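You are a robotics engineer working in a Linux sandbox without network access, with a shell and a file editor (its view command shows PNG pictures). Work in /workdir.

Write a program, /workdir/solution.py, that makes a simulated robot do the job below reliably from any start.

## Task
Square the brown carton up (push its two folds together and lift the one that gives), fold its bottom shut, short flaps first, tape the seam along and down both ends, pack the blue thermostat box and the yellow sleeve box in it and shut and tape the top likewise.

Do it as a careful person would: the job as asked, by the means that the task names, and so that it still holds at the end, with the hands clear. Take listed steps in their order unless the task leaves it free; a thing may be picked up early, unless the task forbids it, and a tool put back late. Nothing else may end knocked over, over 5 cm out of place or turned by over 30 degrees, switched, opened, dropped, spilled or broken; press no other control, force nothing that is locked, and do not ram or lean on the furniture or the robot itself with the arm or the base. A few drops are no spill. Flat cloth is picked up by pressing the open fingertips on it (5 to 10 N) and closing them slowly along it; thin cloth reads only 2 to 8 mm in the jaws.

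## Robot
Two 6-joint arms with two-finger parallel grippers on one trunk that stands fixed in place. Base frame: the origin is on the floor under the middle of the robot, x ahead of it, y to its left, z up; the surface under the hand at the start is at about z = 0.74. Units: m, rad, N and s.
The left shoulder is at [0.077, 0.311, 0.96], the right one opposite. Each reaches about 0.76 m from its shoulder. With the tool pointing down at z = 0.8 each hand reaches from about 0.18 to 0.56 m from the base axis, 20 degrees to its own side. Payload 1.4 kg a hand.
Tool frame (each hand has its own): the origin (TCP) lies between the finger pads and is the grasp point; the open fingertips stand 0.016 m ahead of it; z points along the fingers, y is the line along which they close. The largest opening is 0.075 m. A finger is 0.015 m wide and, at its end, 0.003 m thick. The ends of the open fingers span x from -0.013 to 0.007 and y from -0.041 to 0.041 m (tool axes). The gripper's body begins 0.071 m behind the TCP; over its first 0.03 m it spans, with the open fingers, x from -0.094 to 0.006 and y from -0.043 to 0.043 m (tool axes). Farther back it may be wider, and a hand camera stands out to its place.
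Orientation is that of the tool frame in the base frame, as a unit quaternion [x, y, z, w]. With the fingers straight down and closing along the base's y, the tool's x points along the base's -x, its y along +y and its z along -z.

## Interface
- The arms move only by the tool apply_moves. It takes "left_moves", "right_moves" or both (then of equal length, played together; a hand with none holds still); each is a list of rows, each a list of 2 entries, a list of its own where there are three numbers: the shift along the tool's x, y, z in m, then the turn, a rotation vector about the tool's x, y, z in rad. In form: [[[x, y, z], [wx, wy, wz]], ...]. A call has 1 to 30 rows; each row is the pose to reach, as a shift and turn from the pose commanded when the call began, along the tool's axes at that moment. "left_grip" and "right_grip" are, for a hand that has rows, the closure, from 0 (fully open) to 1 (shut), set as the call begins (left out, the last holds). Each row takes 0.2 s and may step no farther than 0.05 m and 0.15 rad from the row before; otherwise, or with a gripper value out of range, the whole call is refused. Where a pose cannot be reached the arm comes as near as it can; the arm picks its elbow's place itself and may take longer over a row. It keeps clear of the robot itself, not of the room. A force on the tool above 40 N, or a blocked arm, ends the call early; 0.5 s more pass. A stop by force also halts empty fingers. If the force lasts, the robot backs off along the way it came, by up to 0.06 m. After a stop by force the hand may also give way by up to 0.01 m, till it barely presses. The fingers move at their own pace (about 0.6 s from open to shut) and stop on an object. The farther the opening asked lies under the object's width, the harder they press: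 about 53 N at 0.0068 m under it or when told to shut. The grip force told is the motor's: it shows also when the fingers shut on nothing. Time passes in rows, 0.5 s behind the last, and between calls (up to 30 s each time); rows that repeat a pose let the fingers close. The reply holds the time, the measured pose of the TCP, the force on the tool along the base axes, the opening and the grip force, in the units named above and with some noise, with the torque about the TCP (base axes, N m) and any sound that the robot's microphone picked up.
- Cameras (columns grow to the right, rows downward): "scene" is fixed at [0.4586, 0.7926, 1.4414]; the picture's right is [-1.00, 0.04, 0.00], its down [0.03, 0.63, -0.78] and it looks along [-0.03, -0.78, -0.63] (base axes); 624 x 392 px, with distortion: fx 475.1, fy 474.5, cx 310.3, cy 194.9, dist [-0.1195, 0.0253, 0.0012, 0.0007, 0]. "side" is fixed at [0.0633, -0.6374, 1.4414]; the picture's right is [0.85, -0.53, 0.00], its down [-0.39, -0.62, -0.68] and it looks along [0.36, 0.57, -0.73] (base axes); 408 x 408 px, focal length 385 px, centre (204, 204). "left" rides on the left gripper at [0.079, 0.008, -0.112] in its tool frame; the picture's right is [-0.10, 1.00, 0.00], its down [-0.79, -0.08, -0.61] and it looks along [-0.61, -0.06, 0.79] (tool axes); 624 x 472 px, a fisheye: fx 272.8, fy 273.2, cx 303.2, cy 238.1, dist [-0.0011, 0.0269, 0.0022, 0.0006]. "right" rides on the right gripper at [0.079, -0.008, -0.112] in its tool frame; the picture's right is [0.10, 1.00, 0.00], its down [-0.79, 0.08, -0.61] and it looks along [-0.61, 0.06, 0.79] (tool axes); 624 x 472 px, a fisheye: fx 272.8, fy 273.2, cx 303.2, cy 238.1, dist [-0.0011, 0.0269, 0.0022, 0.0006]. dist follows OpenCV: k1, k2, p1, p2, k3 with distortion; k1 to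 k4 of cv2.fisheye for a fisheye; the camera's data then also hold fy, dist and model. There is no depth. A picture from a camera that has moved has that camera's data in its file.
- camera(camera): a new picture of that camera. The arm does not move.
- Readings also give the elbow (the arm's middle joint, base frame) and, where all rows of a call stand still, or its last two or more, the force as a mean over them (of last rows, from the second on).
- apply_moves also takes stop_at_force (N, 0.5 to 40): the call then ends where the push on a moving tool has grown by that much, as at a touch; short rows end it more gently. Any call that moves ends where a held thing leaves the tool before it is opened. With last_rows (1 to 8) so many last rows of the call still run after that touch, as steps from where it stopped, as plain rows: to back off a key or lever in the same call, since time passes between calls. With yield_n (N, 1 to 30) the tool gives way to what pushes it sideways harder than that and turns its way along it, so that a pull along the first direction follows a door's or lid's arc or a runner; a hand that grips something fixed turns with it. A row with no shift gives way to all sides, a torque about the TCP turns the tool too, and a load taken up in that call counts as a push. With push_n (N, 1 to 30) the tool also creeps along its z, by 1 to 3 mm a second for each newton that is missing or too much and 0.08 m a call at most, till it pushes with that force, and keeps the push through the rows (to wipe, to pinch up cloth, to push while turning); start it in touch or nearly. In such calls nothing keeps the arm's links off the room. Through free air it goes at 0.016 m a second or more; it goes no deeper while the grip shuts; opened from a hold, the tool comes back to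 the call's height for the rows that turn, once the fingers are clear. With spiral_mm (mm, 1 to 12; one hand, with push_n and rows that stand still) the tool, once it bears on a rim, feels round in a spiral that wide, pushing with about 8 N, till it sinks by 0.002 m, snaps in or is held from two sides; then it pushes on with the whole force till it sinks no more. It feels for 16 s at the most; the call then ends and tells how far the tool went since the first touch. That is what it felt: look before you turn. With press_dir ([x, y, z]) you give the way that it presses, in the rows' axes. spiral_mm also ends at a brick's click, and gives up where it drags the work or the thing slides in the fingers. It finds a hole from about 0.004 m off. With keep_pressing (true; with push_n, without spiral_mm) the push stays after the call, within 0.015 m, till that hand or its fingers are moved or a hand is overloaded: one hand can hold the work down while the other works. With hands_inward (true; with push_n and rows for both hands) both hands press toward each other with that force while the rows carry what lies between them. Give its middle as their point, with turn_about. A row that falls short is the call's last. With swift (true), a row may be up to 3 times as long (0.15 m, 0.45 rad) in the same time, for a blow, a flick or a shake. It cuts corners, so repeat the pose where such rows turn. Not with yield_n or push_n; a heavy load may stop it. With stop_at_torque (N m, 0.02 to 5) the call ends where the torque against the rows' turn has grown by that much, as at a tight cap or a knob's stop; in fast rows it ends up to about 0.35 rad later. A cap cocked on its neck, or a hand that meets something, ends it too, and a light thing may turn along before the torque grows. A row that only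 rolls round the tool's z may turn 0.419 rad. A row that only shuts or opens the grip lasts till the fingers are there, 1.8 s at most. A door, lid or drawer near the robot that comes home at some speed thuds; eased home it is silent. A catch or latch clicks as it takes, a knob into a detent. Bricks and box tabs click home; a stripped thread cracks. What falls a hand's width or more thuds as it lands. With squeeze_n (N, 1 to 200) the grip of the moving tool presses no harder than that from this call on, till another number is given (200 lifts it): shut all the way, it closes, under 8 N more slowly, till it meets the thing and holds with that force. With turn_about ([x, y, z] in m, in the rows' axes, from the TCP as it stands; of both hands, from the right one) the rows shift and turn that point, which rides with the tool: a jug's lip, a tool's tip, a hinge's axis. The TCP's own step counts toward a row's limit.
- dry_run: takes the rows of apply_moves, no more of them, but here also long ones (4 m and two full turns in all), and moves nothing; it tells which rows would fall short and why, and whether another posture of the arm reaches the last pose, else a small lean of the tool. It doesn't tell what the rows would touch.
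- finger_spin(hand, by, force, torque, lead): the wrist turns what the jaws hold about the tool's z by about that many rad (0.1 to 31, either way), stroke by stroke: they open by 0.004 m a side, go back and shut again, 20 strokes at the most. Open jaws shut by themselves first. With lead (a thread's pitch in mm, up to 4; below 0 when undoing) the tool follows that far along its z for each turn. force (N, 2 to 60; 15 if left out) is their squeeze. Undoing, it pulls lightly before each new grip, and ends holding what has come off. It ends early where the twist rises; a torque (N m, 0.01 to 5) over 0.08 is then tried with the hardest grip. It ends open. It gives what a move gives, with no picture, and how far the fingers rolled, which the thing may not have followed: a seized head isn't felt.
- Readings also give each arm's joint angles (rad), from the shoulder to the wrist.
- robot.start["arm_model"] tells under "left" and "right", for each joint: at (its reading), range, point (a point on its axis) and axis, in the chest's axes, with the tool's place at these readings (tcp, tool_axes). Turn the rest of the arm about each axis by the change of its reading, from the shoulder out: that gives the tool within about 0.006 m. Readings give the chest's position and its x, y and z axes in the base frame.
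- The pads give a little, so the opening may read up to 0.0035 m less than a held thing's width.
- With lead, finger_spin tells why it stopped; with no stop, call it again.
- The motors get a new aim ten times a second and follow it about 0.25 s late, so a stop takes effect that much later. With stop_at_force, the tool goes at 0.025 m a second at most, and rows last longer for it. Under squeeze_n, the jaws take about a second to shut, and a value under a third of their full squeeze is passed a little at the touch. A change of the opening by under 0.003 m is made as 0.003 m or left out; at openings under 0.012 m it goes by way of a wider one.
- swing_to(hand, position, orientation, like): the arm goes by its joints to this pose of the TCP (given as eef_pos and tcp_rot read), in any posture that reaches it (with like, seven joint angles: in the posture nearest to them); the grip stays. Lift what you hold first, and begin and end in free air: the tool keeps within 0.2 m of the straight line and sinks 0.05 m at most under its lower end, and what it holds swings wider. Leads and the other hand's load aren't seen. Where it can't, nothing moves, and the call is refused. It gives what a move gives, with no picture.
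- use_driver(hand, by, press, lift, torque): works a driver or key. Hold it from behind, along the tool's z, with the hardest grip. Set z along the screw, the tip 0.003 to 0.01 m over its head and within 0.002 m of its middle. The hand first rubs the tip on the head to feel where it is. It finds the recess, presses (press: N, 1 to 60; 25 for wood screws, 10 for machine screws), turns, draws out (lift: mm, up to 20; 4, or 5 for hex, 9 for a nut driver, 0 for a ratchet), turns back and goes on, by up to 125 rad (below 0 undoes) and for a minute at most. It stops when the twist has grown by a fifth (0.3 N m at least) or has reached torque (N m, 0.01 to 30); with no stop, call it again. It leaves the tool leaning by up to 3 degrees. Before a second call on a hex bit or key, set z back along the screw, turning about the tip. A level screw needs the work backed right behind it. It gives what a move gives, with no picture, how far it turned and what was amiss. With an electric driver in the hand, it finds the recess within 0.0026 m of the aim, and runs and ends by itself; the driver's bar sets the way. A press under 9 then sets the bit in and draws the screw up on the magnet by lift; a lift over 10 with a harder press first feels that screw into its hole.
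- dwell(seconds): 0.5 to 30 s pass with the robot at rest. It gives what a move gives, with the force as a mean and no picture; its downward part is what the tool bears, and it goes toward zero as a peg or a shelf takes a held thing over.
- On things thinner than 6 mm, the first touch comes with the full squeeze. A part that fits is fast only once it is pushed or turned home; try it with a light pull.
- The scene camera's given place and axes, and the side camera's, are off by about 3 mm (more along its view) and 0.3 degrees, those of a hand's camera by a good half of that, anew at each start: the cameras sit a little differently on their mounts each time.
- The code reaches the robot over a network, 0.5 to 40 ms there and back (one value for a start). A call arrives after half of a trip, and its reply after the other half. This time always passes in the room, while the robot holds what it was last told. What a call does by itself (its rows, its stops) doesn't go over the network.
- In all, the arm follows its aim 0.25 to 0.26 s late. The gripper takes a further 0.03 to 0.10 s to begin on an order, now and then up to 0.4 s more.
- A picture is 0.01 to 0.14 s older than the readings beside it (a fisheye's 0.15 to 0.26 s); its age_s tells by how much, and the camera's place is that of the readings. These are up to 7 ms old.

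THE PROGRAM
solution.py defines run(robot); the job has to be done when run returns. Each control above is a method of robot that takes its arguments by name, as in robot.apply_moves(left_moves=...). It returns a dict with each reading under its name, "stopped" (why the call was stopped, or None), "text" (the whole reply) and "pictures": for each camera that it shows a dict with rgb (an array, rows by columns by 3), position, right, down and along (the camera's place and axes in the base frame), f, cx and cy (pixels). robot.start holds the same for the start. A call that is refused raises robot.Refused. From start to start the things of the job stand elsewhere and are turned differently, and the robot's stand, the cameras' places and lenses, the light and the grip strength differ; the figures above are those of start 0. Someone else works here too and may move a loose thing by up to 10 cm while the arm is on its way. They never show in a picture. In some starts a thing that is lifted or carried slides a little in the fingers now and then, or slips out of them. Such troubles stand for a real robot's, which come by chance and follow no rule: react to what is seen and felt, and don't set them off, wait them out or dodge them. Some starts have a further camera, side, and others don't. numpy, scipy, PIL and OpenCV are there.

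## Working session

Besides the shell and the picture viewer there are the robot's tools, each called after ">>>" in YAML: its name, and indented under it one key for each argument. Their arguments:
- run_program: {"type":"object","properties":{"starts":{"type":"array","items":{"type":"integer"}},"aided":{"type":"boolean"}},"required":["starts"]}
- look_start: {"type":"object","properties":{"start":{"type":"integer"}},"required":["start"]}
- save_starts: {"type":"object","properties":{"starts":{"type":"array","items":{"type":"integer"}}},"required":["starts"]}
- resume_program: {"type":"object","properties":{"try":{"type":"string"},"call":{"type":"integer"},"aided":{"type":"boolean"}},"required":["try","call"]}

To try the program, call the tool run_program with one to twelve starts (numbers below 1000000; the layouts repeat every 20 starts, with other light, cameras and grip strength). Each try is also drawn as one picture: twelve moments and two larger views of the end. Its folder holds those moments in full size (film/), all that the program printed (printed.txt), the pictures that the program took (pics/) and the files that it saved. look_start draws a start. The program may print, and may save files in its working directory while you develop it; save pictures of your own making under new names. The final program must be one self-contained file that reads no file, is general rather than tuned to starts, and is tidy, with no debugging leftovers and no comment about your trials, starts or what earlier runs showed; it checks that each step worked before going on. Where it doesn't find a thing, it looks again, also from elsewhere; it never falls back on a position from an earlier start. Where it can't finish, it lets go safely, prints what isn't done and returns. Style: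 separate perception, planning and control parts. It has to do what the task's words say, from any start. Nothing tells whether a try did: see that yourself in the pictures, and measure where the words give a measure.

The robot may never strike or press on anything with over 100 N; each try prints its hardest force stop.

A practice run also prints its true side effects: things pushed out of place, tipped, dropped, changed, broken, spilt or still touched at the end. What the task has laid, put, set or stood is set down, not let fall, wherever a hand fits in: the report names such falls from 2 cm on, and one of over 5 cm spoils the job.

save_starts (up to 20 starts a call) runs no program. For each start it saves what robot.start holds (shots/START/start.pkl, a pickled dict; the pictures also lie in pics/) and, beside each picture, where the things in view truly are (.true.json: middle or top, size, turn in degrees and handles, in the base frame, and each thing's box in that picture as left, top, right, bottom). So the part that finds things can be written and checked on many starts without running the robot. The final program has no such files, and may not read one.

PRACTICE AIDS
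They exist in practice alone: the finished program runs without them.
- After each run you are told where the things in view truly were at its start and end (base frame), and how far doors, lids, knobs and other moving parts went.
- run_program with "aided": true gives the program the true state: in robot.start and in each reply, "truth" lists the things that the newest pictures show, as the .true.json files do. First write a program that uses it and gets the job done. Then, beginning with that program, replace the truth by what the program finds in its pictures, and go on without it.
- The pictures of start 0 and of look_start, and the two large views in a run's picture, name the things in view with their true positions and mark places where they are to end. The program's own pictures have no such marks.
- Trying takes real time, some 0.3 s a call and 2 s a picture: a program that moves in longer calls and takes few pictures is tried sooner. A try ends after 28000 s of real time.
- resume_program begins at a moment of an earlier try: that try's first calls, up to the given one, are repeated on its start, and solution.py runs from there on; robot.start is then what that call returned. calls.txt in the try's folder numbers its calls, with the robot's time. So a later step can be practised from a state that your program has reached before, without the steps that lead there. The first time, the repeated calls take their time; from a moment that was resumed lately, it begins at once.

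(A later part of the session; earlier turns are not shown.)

>>> run_program:
  starts: [7030,7031,7032,7033,7034,7035,7036,7037,7038,7039]

```text
start 7030: the program ran to its end; ended at 857 s after 444 calls; force stops 0; side effects: none; picture: runs/139_start7030/film.png
truly, at the start (base frame, m): brown carton middle [0.343, -0.192, 0.742], turned -74.0 degrees; blue thermostat box middle [0.449, 0.044, 0.76], turned -178.0 degrees; brown carton inside top [0.3, -0.204, 0.818], turned -74.0 degrees; yellow sleeve box middle [0.391, 0.171, 0.76], turned 54.0 degrees; brown carton front bottom flap middle [0.257, -0.216, 0.742], turned to 0.0 degrees (shut 90.0, open 0.0); brown carton left bottom flap middle [0.253, -0.186, 0.748], turned to 0.0 degrees (shut 90.0, open 0.0); brown carton back bottom flap middle [0.298, -0.36, 0.751], turned to 0.0 degrees (shut 90.0, open 0.0); brown carton left wall middle [0.335, -0.163, 0.748], turned to 2.0 degrees (shut 90.0, open 0.0); brown carton back wall middle [0.383, -0.337, 0.751], turned to 178.0 degrees (shut 90.0, open 0.0); brown carton right bottom flap middle [0.309, -0.388, 0.744], turned to -0.0 degrees (shut 90.0, open 0.0); brown carton left top flap middle [0.417, -0.14, 0.748], turned to 0.0 degrees (shut 90.0, open 0.0); brown carton front top flap middle [0.428, -0.168, 0.742], turned to 0.0 degrees (shut 90.0, open 0.0); brown carton back top flap middle [0.469, -0.313, 0.751], turned to 0.0 degrees (shut 90.0, open 0.0); brown carton right top flap middle [0.473, -0.343, 0.744], turned to -0.0 degrees (shut 90.0, open 0.0); red tape gun middle [0.386, -0.523, 0.769], turned 19.0 degrees; leaflet middle [0.71, -0.196, 0.873], turned -93.0 degrees
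truly, at the end (base frame, m): brown carton middle [0.451, -0.059, 0.792], turned -54.0 degrees; red tape gun middle [0.386, -0.522, 0.769], turned 20.0 degrees; brown carton back wall middle [0.328, -0.151, 0.792], turned to 90.5 degrees (shut 90.0, open 0.0); brown carton right top flap middle [0.43, -0.16, 0.839], turned to 90.0 degrees (shut 90.0, open 0.0); brown carton back top flap middle [0.359, -0.128, 0.843], turned to 90.3 degrees (shut 90.0, open 0.0); brown carton right wall middle [0.453, -0.191, 0.792], turned to 89.5 degrees (shut 90.0, open 0.0); brown carton back bottom flap middle [0.359, -0.128, 0.742], turned to 90.0 degrees (shut 90.0, open 0.0); brown carton front top flap middle [0.42, -0.082, 0.843], turned to 90.3 degrees (shut 90.0, open 0.0)
truly, parts that move: brown carton front bottom flap turns from 90 (shut) to 0 (open) degrees: 0 at the start, -1.5 to 90.3 on the way, 90 at the end; brown carton left bottom flap turns from 90 (shut) to 0 (open) degrees: 0 at the start, 0 to 101.1 on the way, 89.7 at the end; brown carton back bottom flap turns from 90 (shut) to 0 (open) degrees: 0 at the start, -22 to 90.3 on the way, 90 at the end; brown carton left wall turns from 90 (shut) to 0 (open) degrees: 2 at the start, 2 to 130.4 on the way, 89.5 at the end; brown carton back wall turns from 90 (shut) to 0 (open) degrees: 178 at the start, 49.6 to 178 on the way, 90.5 at the end; brown carton right bottom flap turns from 90 (shut) to 0 (open) degrees: -0 at the start, -0 to 97 on the way, 89.7 at the end; brown carton left top flap turns from 90 (shut) to 0 (open) degrees: 0 at the start, 0 to 98.1 on the way, 90 at the end; brown carton front top flap turns from 90 (shut) to 0 (open) degrees: 0 at the start, -16.9 to 90.3 on the way, 90.3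 at the end
Trying again: a move stopped: stopped in row 5 (right hand): the held thing left the tool; the commanded pose is now the measured one.

start 7031: the program ran to its end; ended at 824 s after 415 calls; force stops 0; side effects: none; picture: runs/139_start7031/film.png
truly, at the start (base frame, m): brown carton middle [0.465, -0.143, 0.742], turned -101.0 degrees; blue thermostat box middle [0.558, 0.046, 0.76], turned -148.0 degrees; brown carton inside top [0.422, -0.134, 0.818], turned -101.0 degrees; yellow sleeve box middle [0.498, 0.218, 0.76], turned 41.0 degrees; brown carton back bottom flap middle [0.35, -0.273, 0.751], turned to 0.0 degrees (shut 90.0, open 0.0); brown carton front bottom flap middle [0.378, -0.126, 0.742], turned to 0.0 degrees (shut 90.0, open 0.0); brown carton left bottom flap middle [0.388, -0.097, 0.748], turned to 0.0 degrees (shut 90.0, open 0.0); brown carton right bottom flap middle [0.348, -0.303, 0.744], turned to -0.0 degrees (shut 90.0, open 0.0); brown carton back wall middle [0.437, -0.29, 0.751], turned to 178.0 degrees (shut 90.0, open 0.0); brown carton left wall middle [0.471, -0.113, 0.748], turned to 2.0 degrees (shut 90.0, open 0.0); brown carton right wall middle [0.431, -0.32, 0.744], turned to 2.0 degrees (shut 90.0, open 0.0); brown carton back top flap middle [0.524, -0.307, 0.751], turned to 0.0 degrees (shut 90.0, open 0.0); brown carton front top flap middle [0.553, -0.159, 0.742], turned to 0.0 degrees (shut 90.0, open 0.0); brown carton left top flap middle [0.554, -0.129, 0.748], turned to 0.0 degrees (shut 90.0, open 0.0); brown carton right top flap middle [0.515, -0.335, 0.744], turned to -0.0 degrees (shut 90.0, open 0.0); leaflet middle [0.769, -0.25, 0.873], turned -90.0 degrees
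truly, at the end (base frame, m): brown carton middle [0.449, -0.059, 0.792], turned -57.0 degrees; red tape gun middle [0.432, -0.596, 0.769], turned 11.0 degrees; brown carton right top flap middle [0.422, -0.159, 0.839], turned to 90.0 degrees (shut 90.0, open 0.0); brown carton right wall middle [0.443, -0.191, 0.792], turned to 89.6 degrees (shut 90.0, open 0.0); brown carton back top flap middle [0.353, -0.122, 0.843], turned to 90.3 degrees (shut 90.0, open 0.0); brown carton back wall middle [0.321, -0.143, 0.792], turned to 90.4 degrees (shut 90.0, open 0.0); brown carton back bottom flap middle [0.353, -0.122, 0.742], turned to 90.0 degrees (shut 90.0, open 0.0); brown carton front top flap middle [0.417, -0.08, 0.843], turned to 90.3 degrees (shut 90.0, open 0.0)
truly, parts that move: brown carton back bottom flap turns from 90 (shut) to 0 (open) degrees: 0 at the start, -24.3 to 90.3 on the way, 90 at the end; brown carton front bottom flap turns from 90 (shut) to 0 (open) degrees: 0 at the start, 0 to 90 on the way, 90 at the end; brown carton left bottom flap turns from 90 (shut) to 0 (open) degrees: 0 at the start, 0 to 102.3 on the way, 89.7 at the end; brown carton right bottom flap turns from 90 (shut) to 0 (open) degrees: -0 at the start, -0 to 99 on the way, 89.7 at the end; brown carton back wall turns from 90 (shut) to 0 (open) degrees: 178 at the start, 46.5 to 178 on the way, 90.4 at the end; brown carton left wall turns from 90 (shut) to 0 (open) degrees: 2 at the start, 2 to 133.5 on the way, 89.6 at the end; brown carton right wall turns from 90 (shut) to 0 (open) degrees: 2 at the start, 2 to 133.5 on the way, 89.6 at the end; brown carton back top flap turns from 90 (shut) to 0 (open) degrees: 0 at the start, -0.1 to 90.3 on the way, 90.3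 at the end

start 7032: the program ran to its end; ended at 821 s after 417 calls; force stops 0; side effects: none; picture: runs/139_start7032/film.png
truly, at the start (base frame, m): brown carton middle [0.345, -0.226, 0.742], turned -102.0 degrees; blue thermostat box middle [0.278, 0.025, 0.76], turned 143.0 degrees; brown carton inside top [0.301, -0.217, 0.818], turned -102.0 degrees; yellow sleeve box middle [0.502, 0.158, 0.76], turned -85.0 degrees; brown carton left wall middle [0.351, -0.196, 0.748], turned to 2.0 degrees (shut 90.0, open 0.0); brown carton left bottom flap middle [0.268, -0.179, 0.748], turned to 0.0 degrees (shut 90.0, open 0.0); brown carton front bottom flap middle [0.258, -0.208, 0.742], turned to 0.0 degrees (shut 90.0, open 0.0); brown carton back wall middle [0.315, -0.373, 0.751], turned to 178.0 degrees (shut 90.0, open 0.0); brown carton back bottom flap middle [0.228, -0.355, 0.751], turned to 0.0 degrees (shut 90.0, open 0.0); brown carton left top flap middle [0.434, -0.213, 0.748], turned to 0.0 degrees (shut 90.0, open 0.0); brown carton front top flap middle [0.432, -0.244, 0.742], turned to 0.0 degrees (shut 90.0, open 0.0); brown carton back top flap middle [0.402, -0.391, 0.751], turned to 0.0 degrees (shut 90.0, open 0.0); leaflet middle [0.602, -0.258, 0.873], turned -105.0 degrees; red tape gun middle [0.454, -0.584, 0.769], turned -5.0 degrees
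truly, at the end (base frame, m): brown carton middle [0.451, -0.06, 0.792], turned -58.0 degrees; red tape gun middle [0.45, -0.588, 0.769], turned -5.0 degrees; brown carton right top flap middle [0.423, -0.159, 0.839], turned to 90.0 degrees (shut 90.0, open 0.0); brown carton right wall middle [0.443, -0.192, 0.792], turned to 89.6 degrees (shut 90.0, open 0.0); brown carton back top flap middle [0.354, -0.122, 0.843], turned to 90.3 degrees (shut 90.0, open 0.0); brown carton back wall middle [0.322, -0.142, 0.792], turned to 90.4 degrees (shut 90.0, open 0.0); leaflet middle [0.604, -0.259, 0.873], turned -106.0 degrees; brown carton back bottom flap middle [0.354, -0.122, 0.742], turned to 90.0 degrees (shut 90.0, open 0.0); brown carton front top flap middle [0.419, -0.08, 0.843], turned to 90.3 degrees (shut 90.0, open 0.0)
truly, parts that move: brown carton left wall turns from 90 (shut) to 0 (open) degrees: 2 at the start, 2 to 130.7 on the way, 89.6 at the end; brown carton left bottom flap turns from 90 (shut) to 0 (open) degrees: 0 at the start, 0 to 100.1 on the way, 89.7 at the end; brown carton front bottom flap turns from 90 (shut) to 0 (open) degrees: 0 at the start, -1.5 to 90.3 on the way, 90 at the end; brown carton back wall turns from 90 (shut) to 0 (open) degrees: 178 at the start, 49.3 to 178 on the way, 90.4 at the end; brown carton back bottom flap turns from 90 (shut) to 0 (open) degrees: 0 at the start, -31.3 to 90.3 on the way, 90 at the end; brown carton left top flap turns from 90 (shut) to 0 (open) degrees: 0 at the start, -0.7 to 97.9 on the way, 90 at the end; brown carton front top flap turns from 90 (shut) to 0 (open) degrees: 0 at the start, -22.1 to 90.3 on the way, 90.3 at the end; brown carton back top flap turns from 90 (shut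) to 0 (open) degrees: 0 at the start, 0 to 90.3 on the way, 90.3 at the end

start 7033: the program ran to its end; ended at 800 s after 422 calls; force stops 0; side effects: none; picture: runs/139_start7033/film.png
truly, at the start (base frame, m): brown carton middle [0.288, -0.223, 0.742], turned -65.0 degrees; blue thermostat box middle [0.458, -0.011, 0.76], turned -38.0 degrees; brown carton inside top [0.248, -0.242, 0.818], turned -65.0 degrees; yellow sleeve box middle [0.304, 0.138, 0.76], turned -156.0 degrees; brown carton front bottom flap middle [0.208, -0.261, 0.742], turned to 0.0 degrees (shut 90.0, open 0.0); brown carton left wall middle [0.275, -0.195, 0.748], turned to 2.0 degrees (shut 90.0, open 0.0); brown carton left bottom flap middle [0.199, -0.232, 0.748], turned to 0.0 degrees (shut 90.0, open 0.0); brown carton back wall middle [0.353, -0.358, 0.751], turned to 178.0 degrees (shut 90.0, open 0.0); brown carton back bottom flap middle [0.273, -0.396, 0.751], turned to 0.0 degrees (shut 90.0, open 0.0); brown carton right wall middle [0.366, -0.385, 0.744], turned to 2.0 degrees (shut 90.0, open 0.0); brown carton right bottom flap middle [0.289, -0.422, 0.744], turned to -0.0 degrees (shut 90.0, open 0.0); brown carton front top flap middle [0.369, -0.184, 0.742], turned to 0.0 degrees (shut 90.0, open 0.0); brown carton left top flap middle [0.352, -0.159, 0.748], turned to 0.0 degrees (shut 90.0, open 0.0); brown carton back top flap middle [0.433, -0.32, 0.751], turned to 0.0 degrees (shut 90.0, open 0.0); brown carton right top flap middle [0.442, -0.349, 0.744], turned to -0.0 degrees (shut 90.0, open 0.0); leaflet middle [0.685, -0.221, 0.873], turned -91.0 degrees
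truly, at the end (base frame, m): brown carton middle [0.466, -0.057, 0.792], turned -57.0 degrees; red tape gun middle [0.463, -0.631, 0.769], turned 15.0 degrees; brown carton right top flap middle [0.44, -0.157, 0.839], turned to 90.0 degrees (shut 90.0, open 0.0); brown carton back wall middle [0.339, -0.142, 0.792], turned to 90.3 degrees (shut 90.0, open 0.0); brown carton back top flap middle [0.371, -0.121, 0.843], turned to 90.3 degrees (shut 90.0, open 0.0); brown carton right wall middle [0.461, -0.189, 0.792], turned to 89.7 degrees (shut 90.0, open 0.0); brown carton back bottom flap middle [0.371, -0.121, 0.742], turned to 90.0 degrees (shut 90.0, open 0.0)
truly, parts that move: brown carton front bottom flap turns from 90 (shut) to 0 (open) degrees: 0 at the start, -1.5 to 90.3 on the way, 90 at the end; brown carton left wall turns from 90 (shut) to 0 (open) degrees: 2 at the start, 2 to 132.5 on the way, 89.7 at the end; brown carton left bottom flap turns from 90 (shut) to 0 (open) degrees: 0 at the start, 0 to 105.4 on the way, 89.7 at the end; brown carton back wall turns from 90 (shut) to 0 (open) degrees: 178 at the start, 47.5 to 178 on the way, 90.3 at the end; brown carton back bottom flap turns from 90 (shut) to 0 (open) degrees: 0 at the start, -21.8 to 90.3 on the way, 90 at the end; brown carton right wall turns from 90 (shut) to 0 (open) degrees: 2 at the start, 2 to 132.5 on the way, 89.7 at the end; brown carton right bottom flap turns from 90 (shut) to 0 (open) degrees: -0 at the start, -0 to 102 on the way, 89.7 at the end; brown carton front top flap turns from 90 (shut) to 0 (open) degrees: 0 at the start, -0.3 to 90.3 on the way, 90.3 at the end

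start 7034: the program ran to its end; ended at 800 s after 405 calls; force stops 0; side effects: none; picture: runs/139_start7034/film.png
truly, at the start (base frame, m): brown carton middle [0.445, -0.255, 0.742], turned -90.0 degrees; blue thermostat box middle [0.468, -0.081, 0.76], turned -20.0 degrees; brown carton inside top [0.4, -0.255, 0.818], turned -90.0 degrees; yellow sleeve box middle [0.517, 0.081, 0.76], turned -88.0 degrees; brown carton front bottom flap middle [0.356, -0.255, 0.742], turned to 0.0 degrees (shut 90.0, open 0.0); brown carton left bottom flap middle [0.36, -0.225, 0.748], turned to 0.0 degrees (shut 90.0, open 0.0); brown carton back bottom flap middle [0.356, -0.405, 0.751], turned to 0.0 degrees (shut 90.0, open 0.0); brown carton left wall middle [0.445, -0.225, 0.748], turned to 2.0 degrees (shut 90.0, open 0.0); brown carton back wall middle [0.445, -0.405, 0.751], turned to 178.0 degrees (shut 90.0, open 0.0); brown carton left top flap middle [0.53, -0.225, 0.748], turned to 0.0 degrees (shut 90.0, open 0.0); brown carton front top flap middle [0.534, -0.255, 0.742], turned to 0.0 degrees (shut 90.0, open 0.0); brown carton back top flap middle [0.534, -0.405, 0.751], turned to 0.0 degrees (shut 90.0, open 0.0)
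truly, at the end (base frame, m): brown carton middle [0.463, -0.059, 0.792], turned -60.0 degrees; red tape gun middle [0.474, -0.685, 0.769], turned 5.0 degrees; brown carton right top flap middle [0.432, -0.158, 0.839], turned to 90.0 degrees (shut 90.0, open 0.0); brown carton right wall middle [0.451, -0.191, 0.792], turned to 89.6 degrees (shut 90.0, open 0.0); brown carton back wall middle [0.331, -0.137, 0.792], turned to 90.4 degrees (shut 90.0, open 0.0); brown carton back top flap middle [0.364, -0.118, 0.843], turned to 90.3 degrees (shut 90.0, open 0.0); brown carton back bottom flap middle [0.364, -0.118, 0.742], turned to 90.0 degrees (shut 90.0, open 0.0)
truly, parts that move: brown carton front bottom flap turns from 90 (shut) to 0 (open) degrees: 0 at the start, -1.5 to 90.3 on the way, 90 at the end; brown carton left bottom flap turns from 90 (shut) to 0 (open) degrees: 0 at the start, 0 to 103.2 on the way, 89.7 at the end; brown carton back bottom flap turns from 90 (shut) to 0 (open) degrees: 0 at the start, -22.2 to 90.3 on the way, 90 at the end; brown carton left wall turns from 90 (shut) to 0 (open) degrees: 2 at the start, 2 to 131.5 on the way, 89.6 at the end; brown carton back wall turns from 90 (shut) to 0 (open) degrees: 178 at the start, 48.5 to 178 on the way, 90.4 at the end; brown carton left top flap turns from 90 (shut) to 0 (open) degrees: 0 at the start, 0 to 98.1 on the way, 90 at the end; brown carton front top flap turns from 90 (shut) to 0 (open) degrees: 0 at the start, -0.9 to 90.3 on the way, 90.3 at the end; brown carton back top flap turns from 90 (shut) to 0 (open) degrees: 0 at the start, 0 to 90.3 on the way, 90.3 at the end

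start 7035: the program ran to its end; ended at 798 s after 408 calls; force stops 0; side effects: none; picture: runs/139_start7035/film.png
truly, at the start (base frame, m): brown carton middle [0.47, -0.241, 0.742], turned -89.0 degrees; blue thermostat box middle [0.514, -0.06, 0.76], turned 163.0 degrees; brown carton inside top [0.425, -0.242, 0.818], turned -89.0 degrees; yellow sleeve box middle [0.422, 0.086, 0.76], turned -17.0 degrees; brown carton front bottom flap middle [0.381, -0.242, 0.742], turned to 0.0 degrees (shut 90.0, open 0.0); brown carton left bottom flap middle [0.384, -0.212, 0.748], turned to 0.0 degrees (shut 90.0, open 0.0); brown carton back bottom flap middle [0.383, -0.392, 0.751], turned to 0.0 degrees (shut 90.0, open 0.0); brown carton left wall middle [0.469, -0.211, 0.748], turned to 2.0 degrees (shut 90.0, open 0.0); brown carton back wall middle [0.472, -0.391, 0.751], turned to 178.0 degrees (shut 90.0, open 0.0); brown carton left top flap middle [0.554, -0.209, 0.748], turned to 0.0 degrees (shut 90.0, open 0.0); brown carton front top flap middle [0.559, -0.239, 0.742], turned to 0.0 degrees (shut 90.0, open 0.0); brown carton back top flap middle [0.561, -0.389, 0.751], turned to 0.0 degrees (shut 90.0, open 0.0); red tape gun middle [0.46, -0.589, 0.769], turned -2.0 degrees
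truly, at the end (base frame, m): brown carton middle [0.451, -0.056, 0.792], turned -54.0 degrees; red tape gun middle [0.46, -0.59, 0.769], turned -2.0 degrees; brown carton back wall middle [0.328, -0.148, 0.792], turned to 90.4 degrees (shut 90.0, open 0.0); brown carton right top flap middle [0.43, -0.157, 0.839], turned to 89.9 degrees (shut 90.0, open 0.0); brown carton back top flap middle [0.358, -0.125, 0.843], turned to 90.3 degrees (shut 90.0, open 0.0); brown carton right wall middle [0.453, -0.188, 0.792], turned to 89.6 degrees (shut 90.0, open 0.0); brown carton back bottom flap middle [0.358, -0.125, 0.742], turned to 90.0 degrees (shut 90.0, open 0.0); brown carton front top flap middle [0.42, -0.078, 0.843], turned to 90.3 degrees (shut 90.0, open 0.0)
truly, parts that move: brown carton front bottom flap turns from 90 (shut) to 0 (open) degrees: 0 at the start, 0 to 90.3 on the way, 90 at the end; brown carton left bottom flap turns from 90 (shut) to 0 (open) degrees: 0 at the start, 0 to 105.8 on the way, 89.7 at the end; brown carton back bottom flap turns from 90 (shut) to 0 (open) degrees: 0 at the start, -23.7 to 90.3 on the way, 90 at the end; brown carton left wall turns from 90 (shut) to 0 (open) degrees: 2 at the start, 2 to 133.3 on the way, 89.6 at the end; brown carton back wall turns from 90 (shut) to 0 (open) degrees: 178 at the start, 46.7 to 178 on the way, 90.4 at the end; brown carton left top flap turns from 90 (shut) to 0 (open) degrees: 0 at the start, 0 to 98.3 on the way, 89.9 at the end; brown carton front top flap turns from 90 (shut) to 0 (open) degrees: 0 at the start, -20.6 to 90.3 on the way, 90.3 at the end; brown carton back top flap turns from 90 (shut) to 0 (open) degrees: 0 at the start, 0 to 90.3 on the way, 90.3 at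 the end

start 7036: the program ran to its end; ended at 792 s after 406 calls; force stops 0; side effects: none; picture: runs/139_start7036/film.png
truly, at the start (base frame, m): brown carton middle [0.423, -0.257, 0.742], turned -121.0 degrees; blue thermostat box middle [0.394, -0.022, 0.76], turned 124.0 degrees; brown carton inside top [0.385, -0.233, 0.818], turned -121.0 degrees; yellow sleeve box middle [0.606, 0.042, 0.76], turned -168.0 degrees; brown carton back bottom flap middle [0.27, -0.339, 0.751], turned to 0.0 degrees (shut 90.0, open 0.0); brown carton back wall middle [0.346, -0.385, 0.751], turned to 178.0 degrees (shut 90.0, open 0.0); brown carton right bottom flap middle [0.257, -0.366, 0.744], turned to -0.0 degrees (shut 90.0, open 0.0); brown carton front bottom flap middle [0.347, -0.21, 0.742], turned to 0.0 degrees (shut 90.0, open 0.0); brown carton left bottom flap middle [0.366, -0.187, 0.748], turned to 0.0 degrees (shut 90.0, open 0.0); brown carton left wall middle [0.439, -0.231, 0.748], turned to 2.0 degrees (shut 90.0, open 0.0); brown carton back top flap middle [0.421, -0.431, 0.751], turned to 0.0 degrees (shut 90.0, open 0.0); brown carton front top flap middle [0.499, -0.303, 0.742], turned to 0.0 degrees (shut 90.0, open 0.0); brown carton left top flap middle [0.512, -0.275, 0.748], turned to 0.0 degrees (shut 90.0, open 0.0)
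truly, at the end (base frame, m): brown carton middle [0.449, -0.058, 0.792], turned -53.0 degrees; brown carton right top flap middle [0.428, -0.159, 0.839], turned to 90.0 degrees (shut 90.0, open 0.0); brown carton back wall middle [0.326, -0.15, 0.792], turned to 90.5 degrees (shut 90.0, open 0.0); brown carton back top flap middle [0.357, -0.127, 0.843], turned to 90.3 degrees (shut 90.0, open 0.0); brown carton right wall middle [0.451, -0.19, 0.792], turned to 89.5 degrees (shut 90.0, open 0.0); red tape gun middle [0.469, -0.701, 0.769], turned -5.0 degrees; brown carton back bottom flap middle [0.357, -0.127, 0.742], turned to 90.0 degrees (shut 90.0, open 0.0); brown carton front top flap middle [0.418, -0.081, 0.843], turned to 90.3 degrees (shut 90.0, open 0.0)
truly, parts that move: brown carton back bottom flap turns from 90 (shut) to 0 (open) degrees: 0 at the start, -22.1 to 90.3 on the way, 90 at the end; brown carton back wall turns from 90 (shut) to 0 (open) degrees: 178 at the start, 48.2 to 178 on the way, 90.5 at the end; brown carton right bottom flap turns from 90 (shut) to 0 (open) degrees: -0 at the start, -0 to 99.9 on the way, 89.7 at the end; brown carton front bottom flap turns from 90 (shut) to 0 (open) degrees: 0 at the start, 0 to 90.3 on the way, 90 at the end; brown carton left bottom flap turns from 90 (shut) to 0 (open) degrees: 0 at the start, 0 to 104.3 on the way, 89.7 at the end; brown carton left wall turns from 90 (shut) to 0 (open) degrees: 2 at the start, 2 to 131.8 on the way, 89.5 at the end; brown carton back top flap turns from 90 (shut) to 0 (open) degrees: 0 at the start, 0 to 90.3 on the way, 90.3 at the end; brown carton front top flap turns from 90 (shut) to 0 (open) degrees: 0 at the start, -24.1 to 90.3 on the way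, 90.3 at the end

start 7037: the program ran to its end; ended at 874 s after 440 calls; force stops 0; side effects: none; picture: runs/139_start7037/film.png
truly, at the start (base frame, m): brown carton middle [0.445, -0.255, 0.742], turned -90.0 degrees; blue thermostat box middle [0.609, -0.119, 0.76], turned -86.0 degrees; brown carton inside top [0.4, -0.255, 0.818], turned -90.0 degrees; yellow sleeve box middle [0.482, 0.125, 0.76], turned -111.0 degrees; brown carton left bottom flap middle [0.36, -0.225, 0.748], turned to 0.0 degrees (shut 90.0, open 0.0); brown carton front bottom flap middle [0.356, -0.255, 0.742], turned to 0.0 degrees (shut 90.0, open 0.0); brown carton back bottom flap middle [0.356, -0.405, 0.751], turned to 0.0 degrees (shut 90.0, open 0.0); brown carton left wall middle [0.445, -0.225, 0.748], turned to 2.0 degrees (shut 90.0, open 0.0); brown carton right bottom flap middle [0.36, -0.435, 0.744], turned to -0.0 degrees (shut 90.0, open 0.0); brown carton back wall middle [0.445, -0.405, 0.751], turned to 178.0 degrees (shut 90.0, open 0.0); brown carton left top flap middle [0.53, -0.225, 0.748], turned to 0.0 degrees (shut 90.0, open 0.0); brown carton front top flap middle [0.534, -0.255, 0.742], turned to 0.0 degrees (shut 90.0, open 0.0); brown carton back top flap middle [0.534, -0.405, 0.751], turned to 0.0 degrees (shut 90.0, open 0.0)
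truly, at the end (base frame, m): brown carton middle [0.457, -0.054, 0.792], turned -54.0 degrees; brown carton back wall middle [0.333, -0.145, 0.792], turned to 90.4 degrees (shut 90.0, open 0.0); brown carton right top flap middle [0.436, -0.155, 0.839], turned to 90.0 degrees (shut 90.0, open 0.0); brown carton back top flap middle [0.364, -0.123, 0.843], turned to 90.3 degrees (shut 90.0, open 0.0); red tape gun middle [0.482, -0.69, 0.769], turned 10.0 degrees; brown carton right wall middle [0.458, -0.186, 0.792], turned to 89.6 degrees (shut 90.0, open 0.0); brown carton back bottom flap middle [0.364, -0.123, 0.742], turned to 90.0 degrees (shut 90.0, open 0.0); brown carton front top flap middle [0.426, -0.076, 0.843], turned to 90.3 degrees (shut 90.0, open 0.0)
truly, parts that move: brown carton left bottom flap turns from 90 (shut) to 0 (open) degrees: 0 at the start, 0 to 106.3 on the way, 89.7 at the end; brown carton front bottom flap turns from 90 (shut) to 0 (open) degrees: 0 at the start, -0.2 to 90.3 on the way, 90 at the end; brown carton back bottom flap turns from 90 (shut) to 0 (open) degrees: 0 at the start, -20.7 to 90.3 on the way, 90 at the end; brown carton left wall turns from 90 (shut) to 0 (open) degrees: 2 at the start, 2 to 132.5 on the way, 89.6 at the end; brown carton right bottom flap turns from 90 (shut) to 0 (open) degrees: -0 at the start, -0 to 101.1 on the way, 89.7 at the end; brown carton back wall turns from 90 (shut) to 0 (open) degrees: 178 at the start, 47.5 to 178 on the way, 90.4 at the end; brown carton left top flap turns from 90 (shut) to 0 (open) degrees: 0 at the start, 0 to 98.1 on the way, 90 at the end; brown carton front top flap turns from 90 (shut) to 0 (open) degrees: 0 at the start, -17.6 to 90.3 on the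 way, 90.3 at the end
Trying again: the arms have no room to move the blue thermostat box.

start 7038: the program ran to its end; ended at 782 s after 397 calls; force stops 0; side effects: none; picture: runs/139_start7038/film.png
truly, at the start (base frame, m): brown carton middle [0.295, -0.155, 0.742], turned -90.0 degrees; blue thermostat box middle [0.447, 0.05, 0.76], turned -2.0 degrees; brown carton inside top [0.25, -0.155, 0.818], turned -90.0 degrees; yellow sleeve box middle [0.309, 0.179, 0.76], turned -102.0 degrees; brown carton left top flap middle [0.38, -0.125, 0.748], turned to 0.0 degrees (shut 90.0, open 0.0); brown carton front top flap middle [0.384, -0.155, 0.742], turned to 0.0 degrees (shut 90.0, open 0.0); brown carton left wall middle [0.295, -0.125, 0.748], turned to 2.0 degrees (shut 90.0, open 0.0); brown carton back top flap middle [0.384, -0.305, 0.751], turned to 0.0 degrees (shut 90.0, open 0.0); brown carton back wall middle [0.295, -0.305, 0.751], turned to 178.0 degrees (shut 90.0, open 0.0); brown carton left bottom flap middle [0.21, -0.125, 0.748], turned to 0.0 degrees (shut 90.0, open 0.0); brown carton front bottom flap middle [0.206, -0.155, 0.742], turned to 0.0 degrees (shut 90.0, open 0.0); brown carton right top flap middle [0.38, -0.335, 0.744], turned to -0.0 degrees (shut 90.0, open 0.0); brown carton right wall middle [0.295, -0.335, 0.744], turned to 2.0 degrees (shut 90.0, open 0.0); brown carton back bottom flap middle [0.206, -0.305, 0.751], turned to 0.0 degrees (shut 90.0, open 0.0); brown carton right bottom flap middle [0.21, -0.335, 0.744], turned to -0.0 degrees (shut 90.0, open 0.0); leaflet middle [0.669, -0.25, 0.873], turned -90.0 degrees
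truly, at the end (base frame, m): brown carton middle [0.463, -0.065, 0.792], turned -59.0 degrees; red tape gun middle [0.332, -0.595, 0.769], turned 9.0 degrees; brown carton right top flap middle [0.432, -0.164, 0.839], turned to 90.0 degrees (shut 90.0, open 0.0); brown carton right wall middle [0.451, -0.197, 0.792], turned to 89.6 degrees (shut 90.0, open 0.0); brown carton back top flap middle [0.364, -0.125, 0.843], turned to 90.3 degrees (shut 90.0, open 0.0); brown carton back wall middle [0.331, -0.144, 0.792], turned to 90.4 degrees (shut 90.0, open 0.0); brown carton back bottom flap middle [0.364, -0.125, 0.742], turned to 90.0 degrees (shut 90.0, open 0.0); brown carton front top flap middle [0.43, -0.085, 0.843], turned to 90.3 degrees (shut 90.0, open 0.0)
truly, parts that move: brown carton left top flap turns from 90 (shut) to 0 (open) degrees: 0 at the start, -0.2 to 98.1 on the way, 90 at the end; brown carton front top flap turns from 90 (shut) to 0 (open) degrees: 0 at the start, -1.3 to 90.3 on the way, 90.3 at the end; brown carton left wall turns from 90 (shut) to 0 (open) degrees: 2 at the start, 2 to 131.9 on the way, 89.6 at the end; brown carton back top flap turns from 90 (shut) to 0 (open) degrees: 0 at the start, -0.2 to 90.3 on the way, 90.3 at the end; brown carton back wall turns from 90 (shut) to 0 (open) degrees: 178 at the start, 48.1 to 178 on the way, 90.4 at the end; brown carton left bottom flap turns from 90 (shut) to 0 (open) degrees: 0 at the start, 0 to 102.8 on the way, 89.7 at the end; brown carton front bottom flap turns from 90 (shut) to 0 (open) degrees: 0 at the start, -1.5 to 90.3 on the way, 90 at the end; brown carton right top flap turns from 90 (shut) to 0 (open) degrees: -0 at the start, -0 to 95 on the way, 90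 at the end

start 7039: the program ran to its end; ended at 792 s after 404 calls; force stops 0; side effects: none; picture: runs/139_start7039/film.png
truly, at the start (base frame, m): brown carton middle [0.4, -0.152, 0.742], turned -87.0 degrees; blue thermostat box middle [0.406, 0.105, 0.76], turned -89.0 degrees; brown carton inside top [0.356, -0.154, 0.818], turned -87.0 degrees; yellow sleeve box middle [0.52, 0.207, 0.76], turned -124.0 degrees; brown carton left wall middle [0.399, -0.122, 0.748], turned to 2.0 degrees (shut 90.0, open 0.0); brown carton front bottom flap middle [0.312, -0.157, 0.742], turned to 0.0 degrees (shut 90.0, open 0.0); brown carton left bottom flap middle [0.314, -0.127, 0.748], turned to 0.0 degrees (shut 90.0, open 0.0); brown carton back wall middle [0.408, -0.302, 0.751], turned to 178.0 degrees (shut 90.0, open 0.0); brown carton left top flap middle [0.484, -0.118, 0.748], turned to 0.0 degrees (shut 90.0, open 0.0); brown carton front top flap middle [0.489, -0.147, 0.742], turned to 0.0 degrees (shut 90.0, open 0.0); brown carton back bottom flap middle [0.32, -0.306, 0.751], turned to 0.0 degrees (shut 90.0, open 0.0); brown carton right wall middle [0.41, -0.332, 0.744], turned to 2.0 degrees (shut 90.0, open 0.0); brown carton back top flap middle [0.497, -0.297, 0.751], turned to 0.0 degrees (shut 90.0, open 0.0); brown carton right top flap middle [0.495, -0.327, 0.744], turned to -0.0 degrees (shut 90.0, open 0.0); leaflet middle [0.773, -0.123, 0.873], turned -98.0 degrees; red tape gun middle [0.515, -0.572, 0.769], turned 17.0 degrees
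truly, at the end (base frame, m): brown carton middle [0.482, -0.079, 0.792], turned -59.0 degrees; red tape gun middle [0.514, -0.574, 0.769], turned 17.0 degrees; brown carton right top flap middle [0.451, -0.178, 0.839], turned to 90.0 degrees (shut 90.0, open 0.0); brown carton back wall middle [0.35, -0.158, 0.792], turned to 90.4 degrees (shut 90.0, open 0.0); brown carton back top flap middle [0.383, -0.139, 0.843], turned to 90.3 degrees (shut 90.0, open 0.0); brown carton right wall middle [0.471, -0.21, 0.792], turned to 89.6 degrees (shut 90.0, open 0.0); brown carton back bottom flap middle [0.383, -0.139, 0.742], turned to 90.0 degrees (shut 90.0, open 0.0); brown carton front top flap middle [0.449, -0.098, 0.843], turned to 90.3 degrees (shut 90.0, open 0.0)
truly, parts that move: brown carton left wall turns from 90 (shut) to 0 (open) degrees: 2 at the start, 2 to 132.1 on the way, 89.6 at the end; brown carton front bottom flap turns from 90 (shut) to 0 (open) degrees: 0 at the start, -1.5 to 90.3 on the way, 90 at the end; brown carton left bottom flap turns from 90 (shut) to 0 (open) degrees: 0 at the start, 0 to 101.6 on the way, 89.7 at the end; brown carton back wall turns from 90 (shut) to 0 (open) degrees: 178 at the start, 47.9 to 178 on the way, 90.4 at the end; brown carton left top flap turns from 90 (shut) to 0 (open) degrees: 0 at the start, 0 to 98.1 on the way, 90 at the end; brown carton front top flap turns from 90 (shut) to 0 (open) degrees: 0 at the start, -0.6 to 90.3 on the way, 90.3 at the end; brown carton back bottom flap turns from 90 (shut) to 0 (open) degrees: 0 at the start, -22.9 to 90.3 on the way, 90 at the end; brown carton right wall turns from 90 (shut) to 0 (open) degrees: 2 at the start, 2 to 132.1 on the way, 89.6 at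 the end
```

```bash
cd /workdir && sed -i 's|axis=1) / 90) \*\* 2|axis=1) / (90 if scene else 600)) ** 2|' dev/tp && dev/tp runs/139_start703[0-4] >/dev/null && cp v/a.png v/b.png && dev/tp runs/139_start703[5-9] > /dev/null && cp v/a.png v/c.png && dev/ins runs/139_start* > /dev/null
```

```text
(no output)
```

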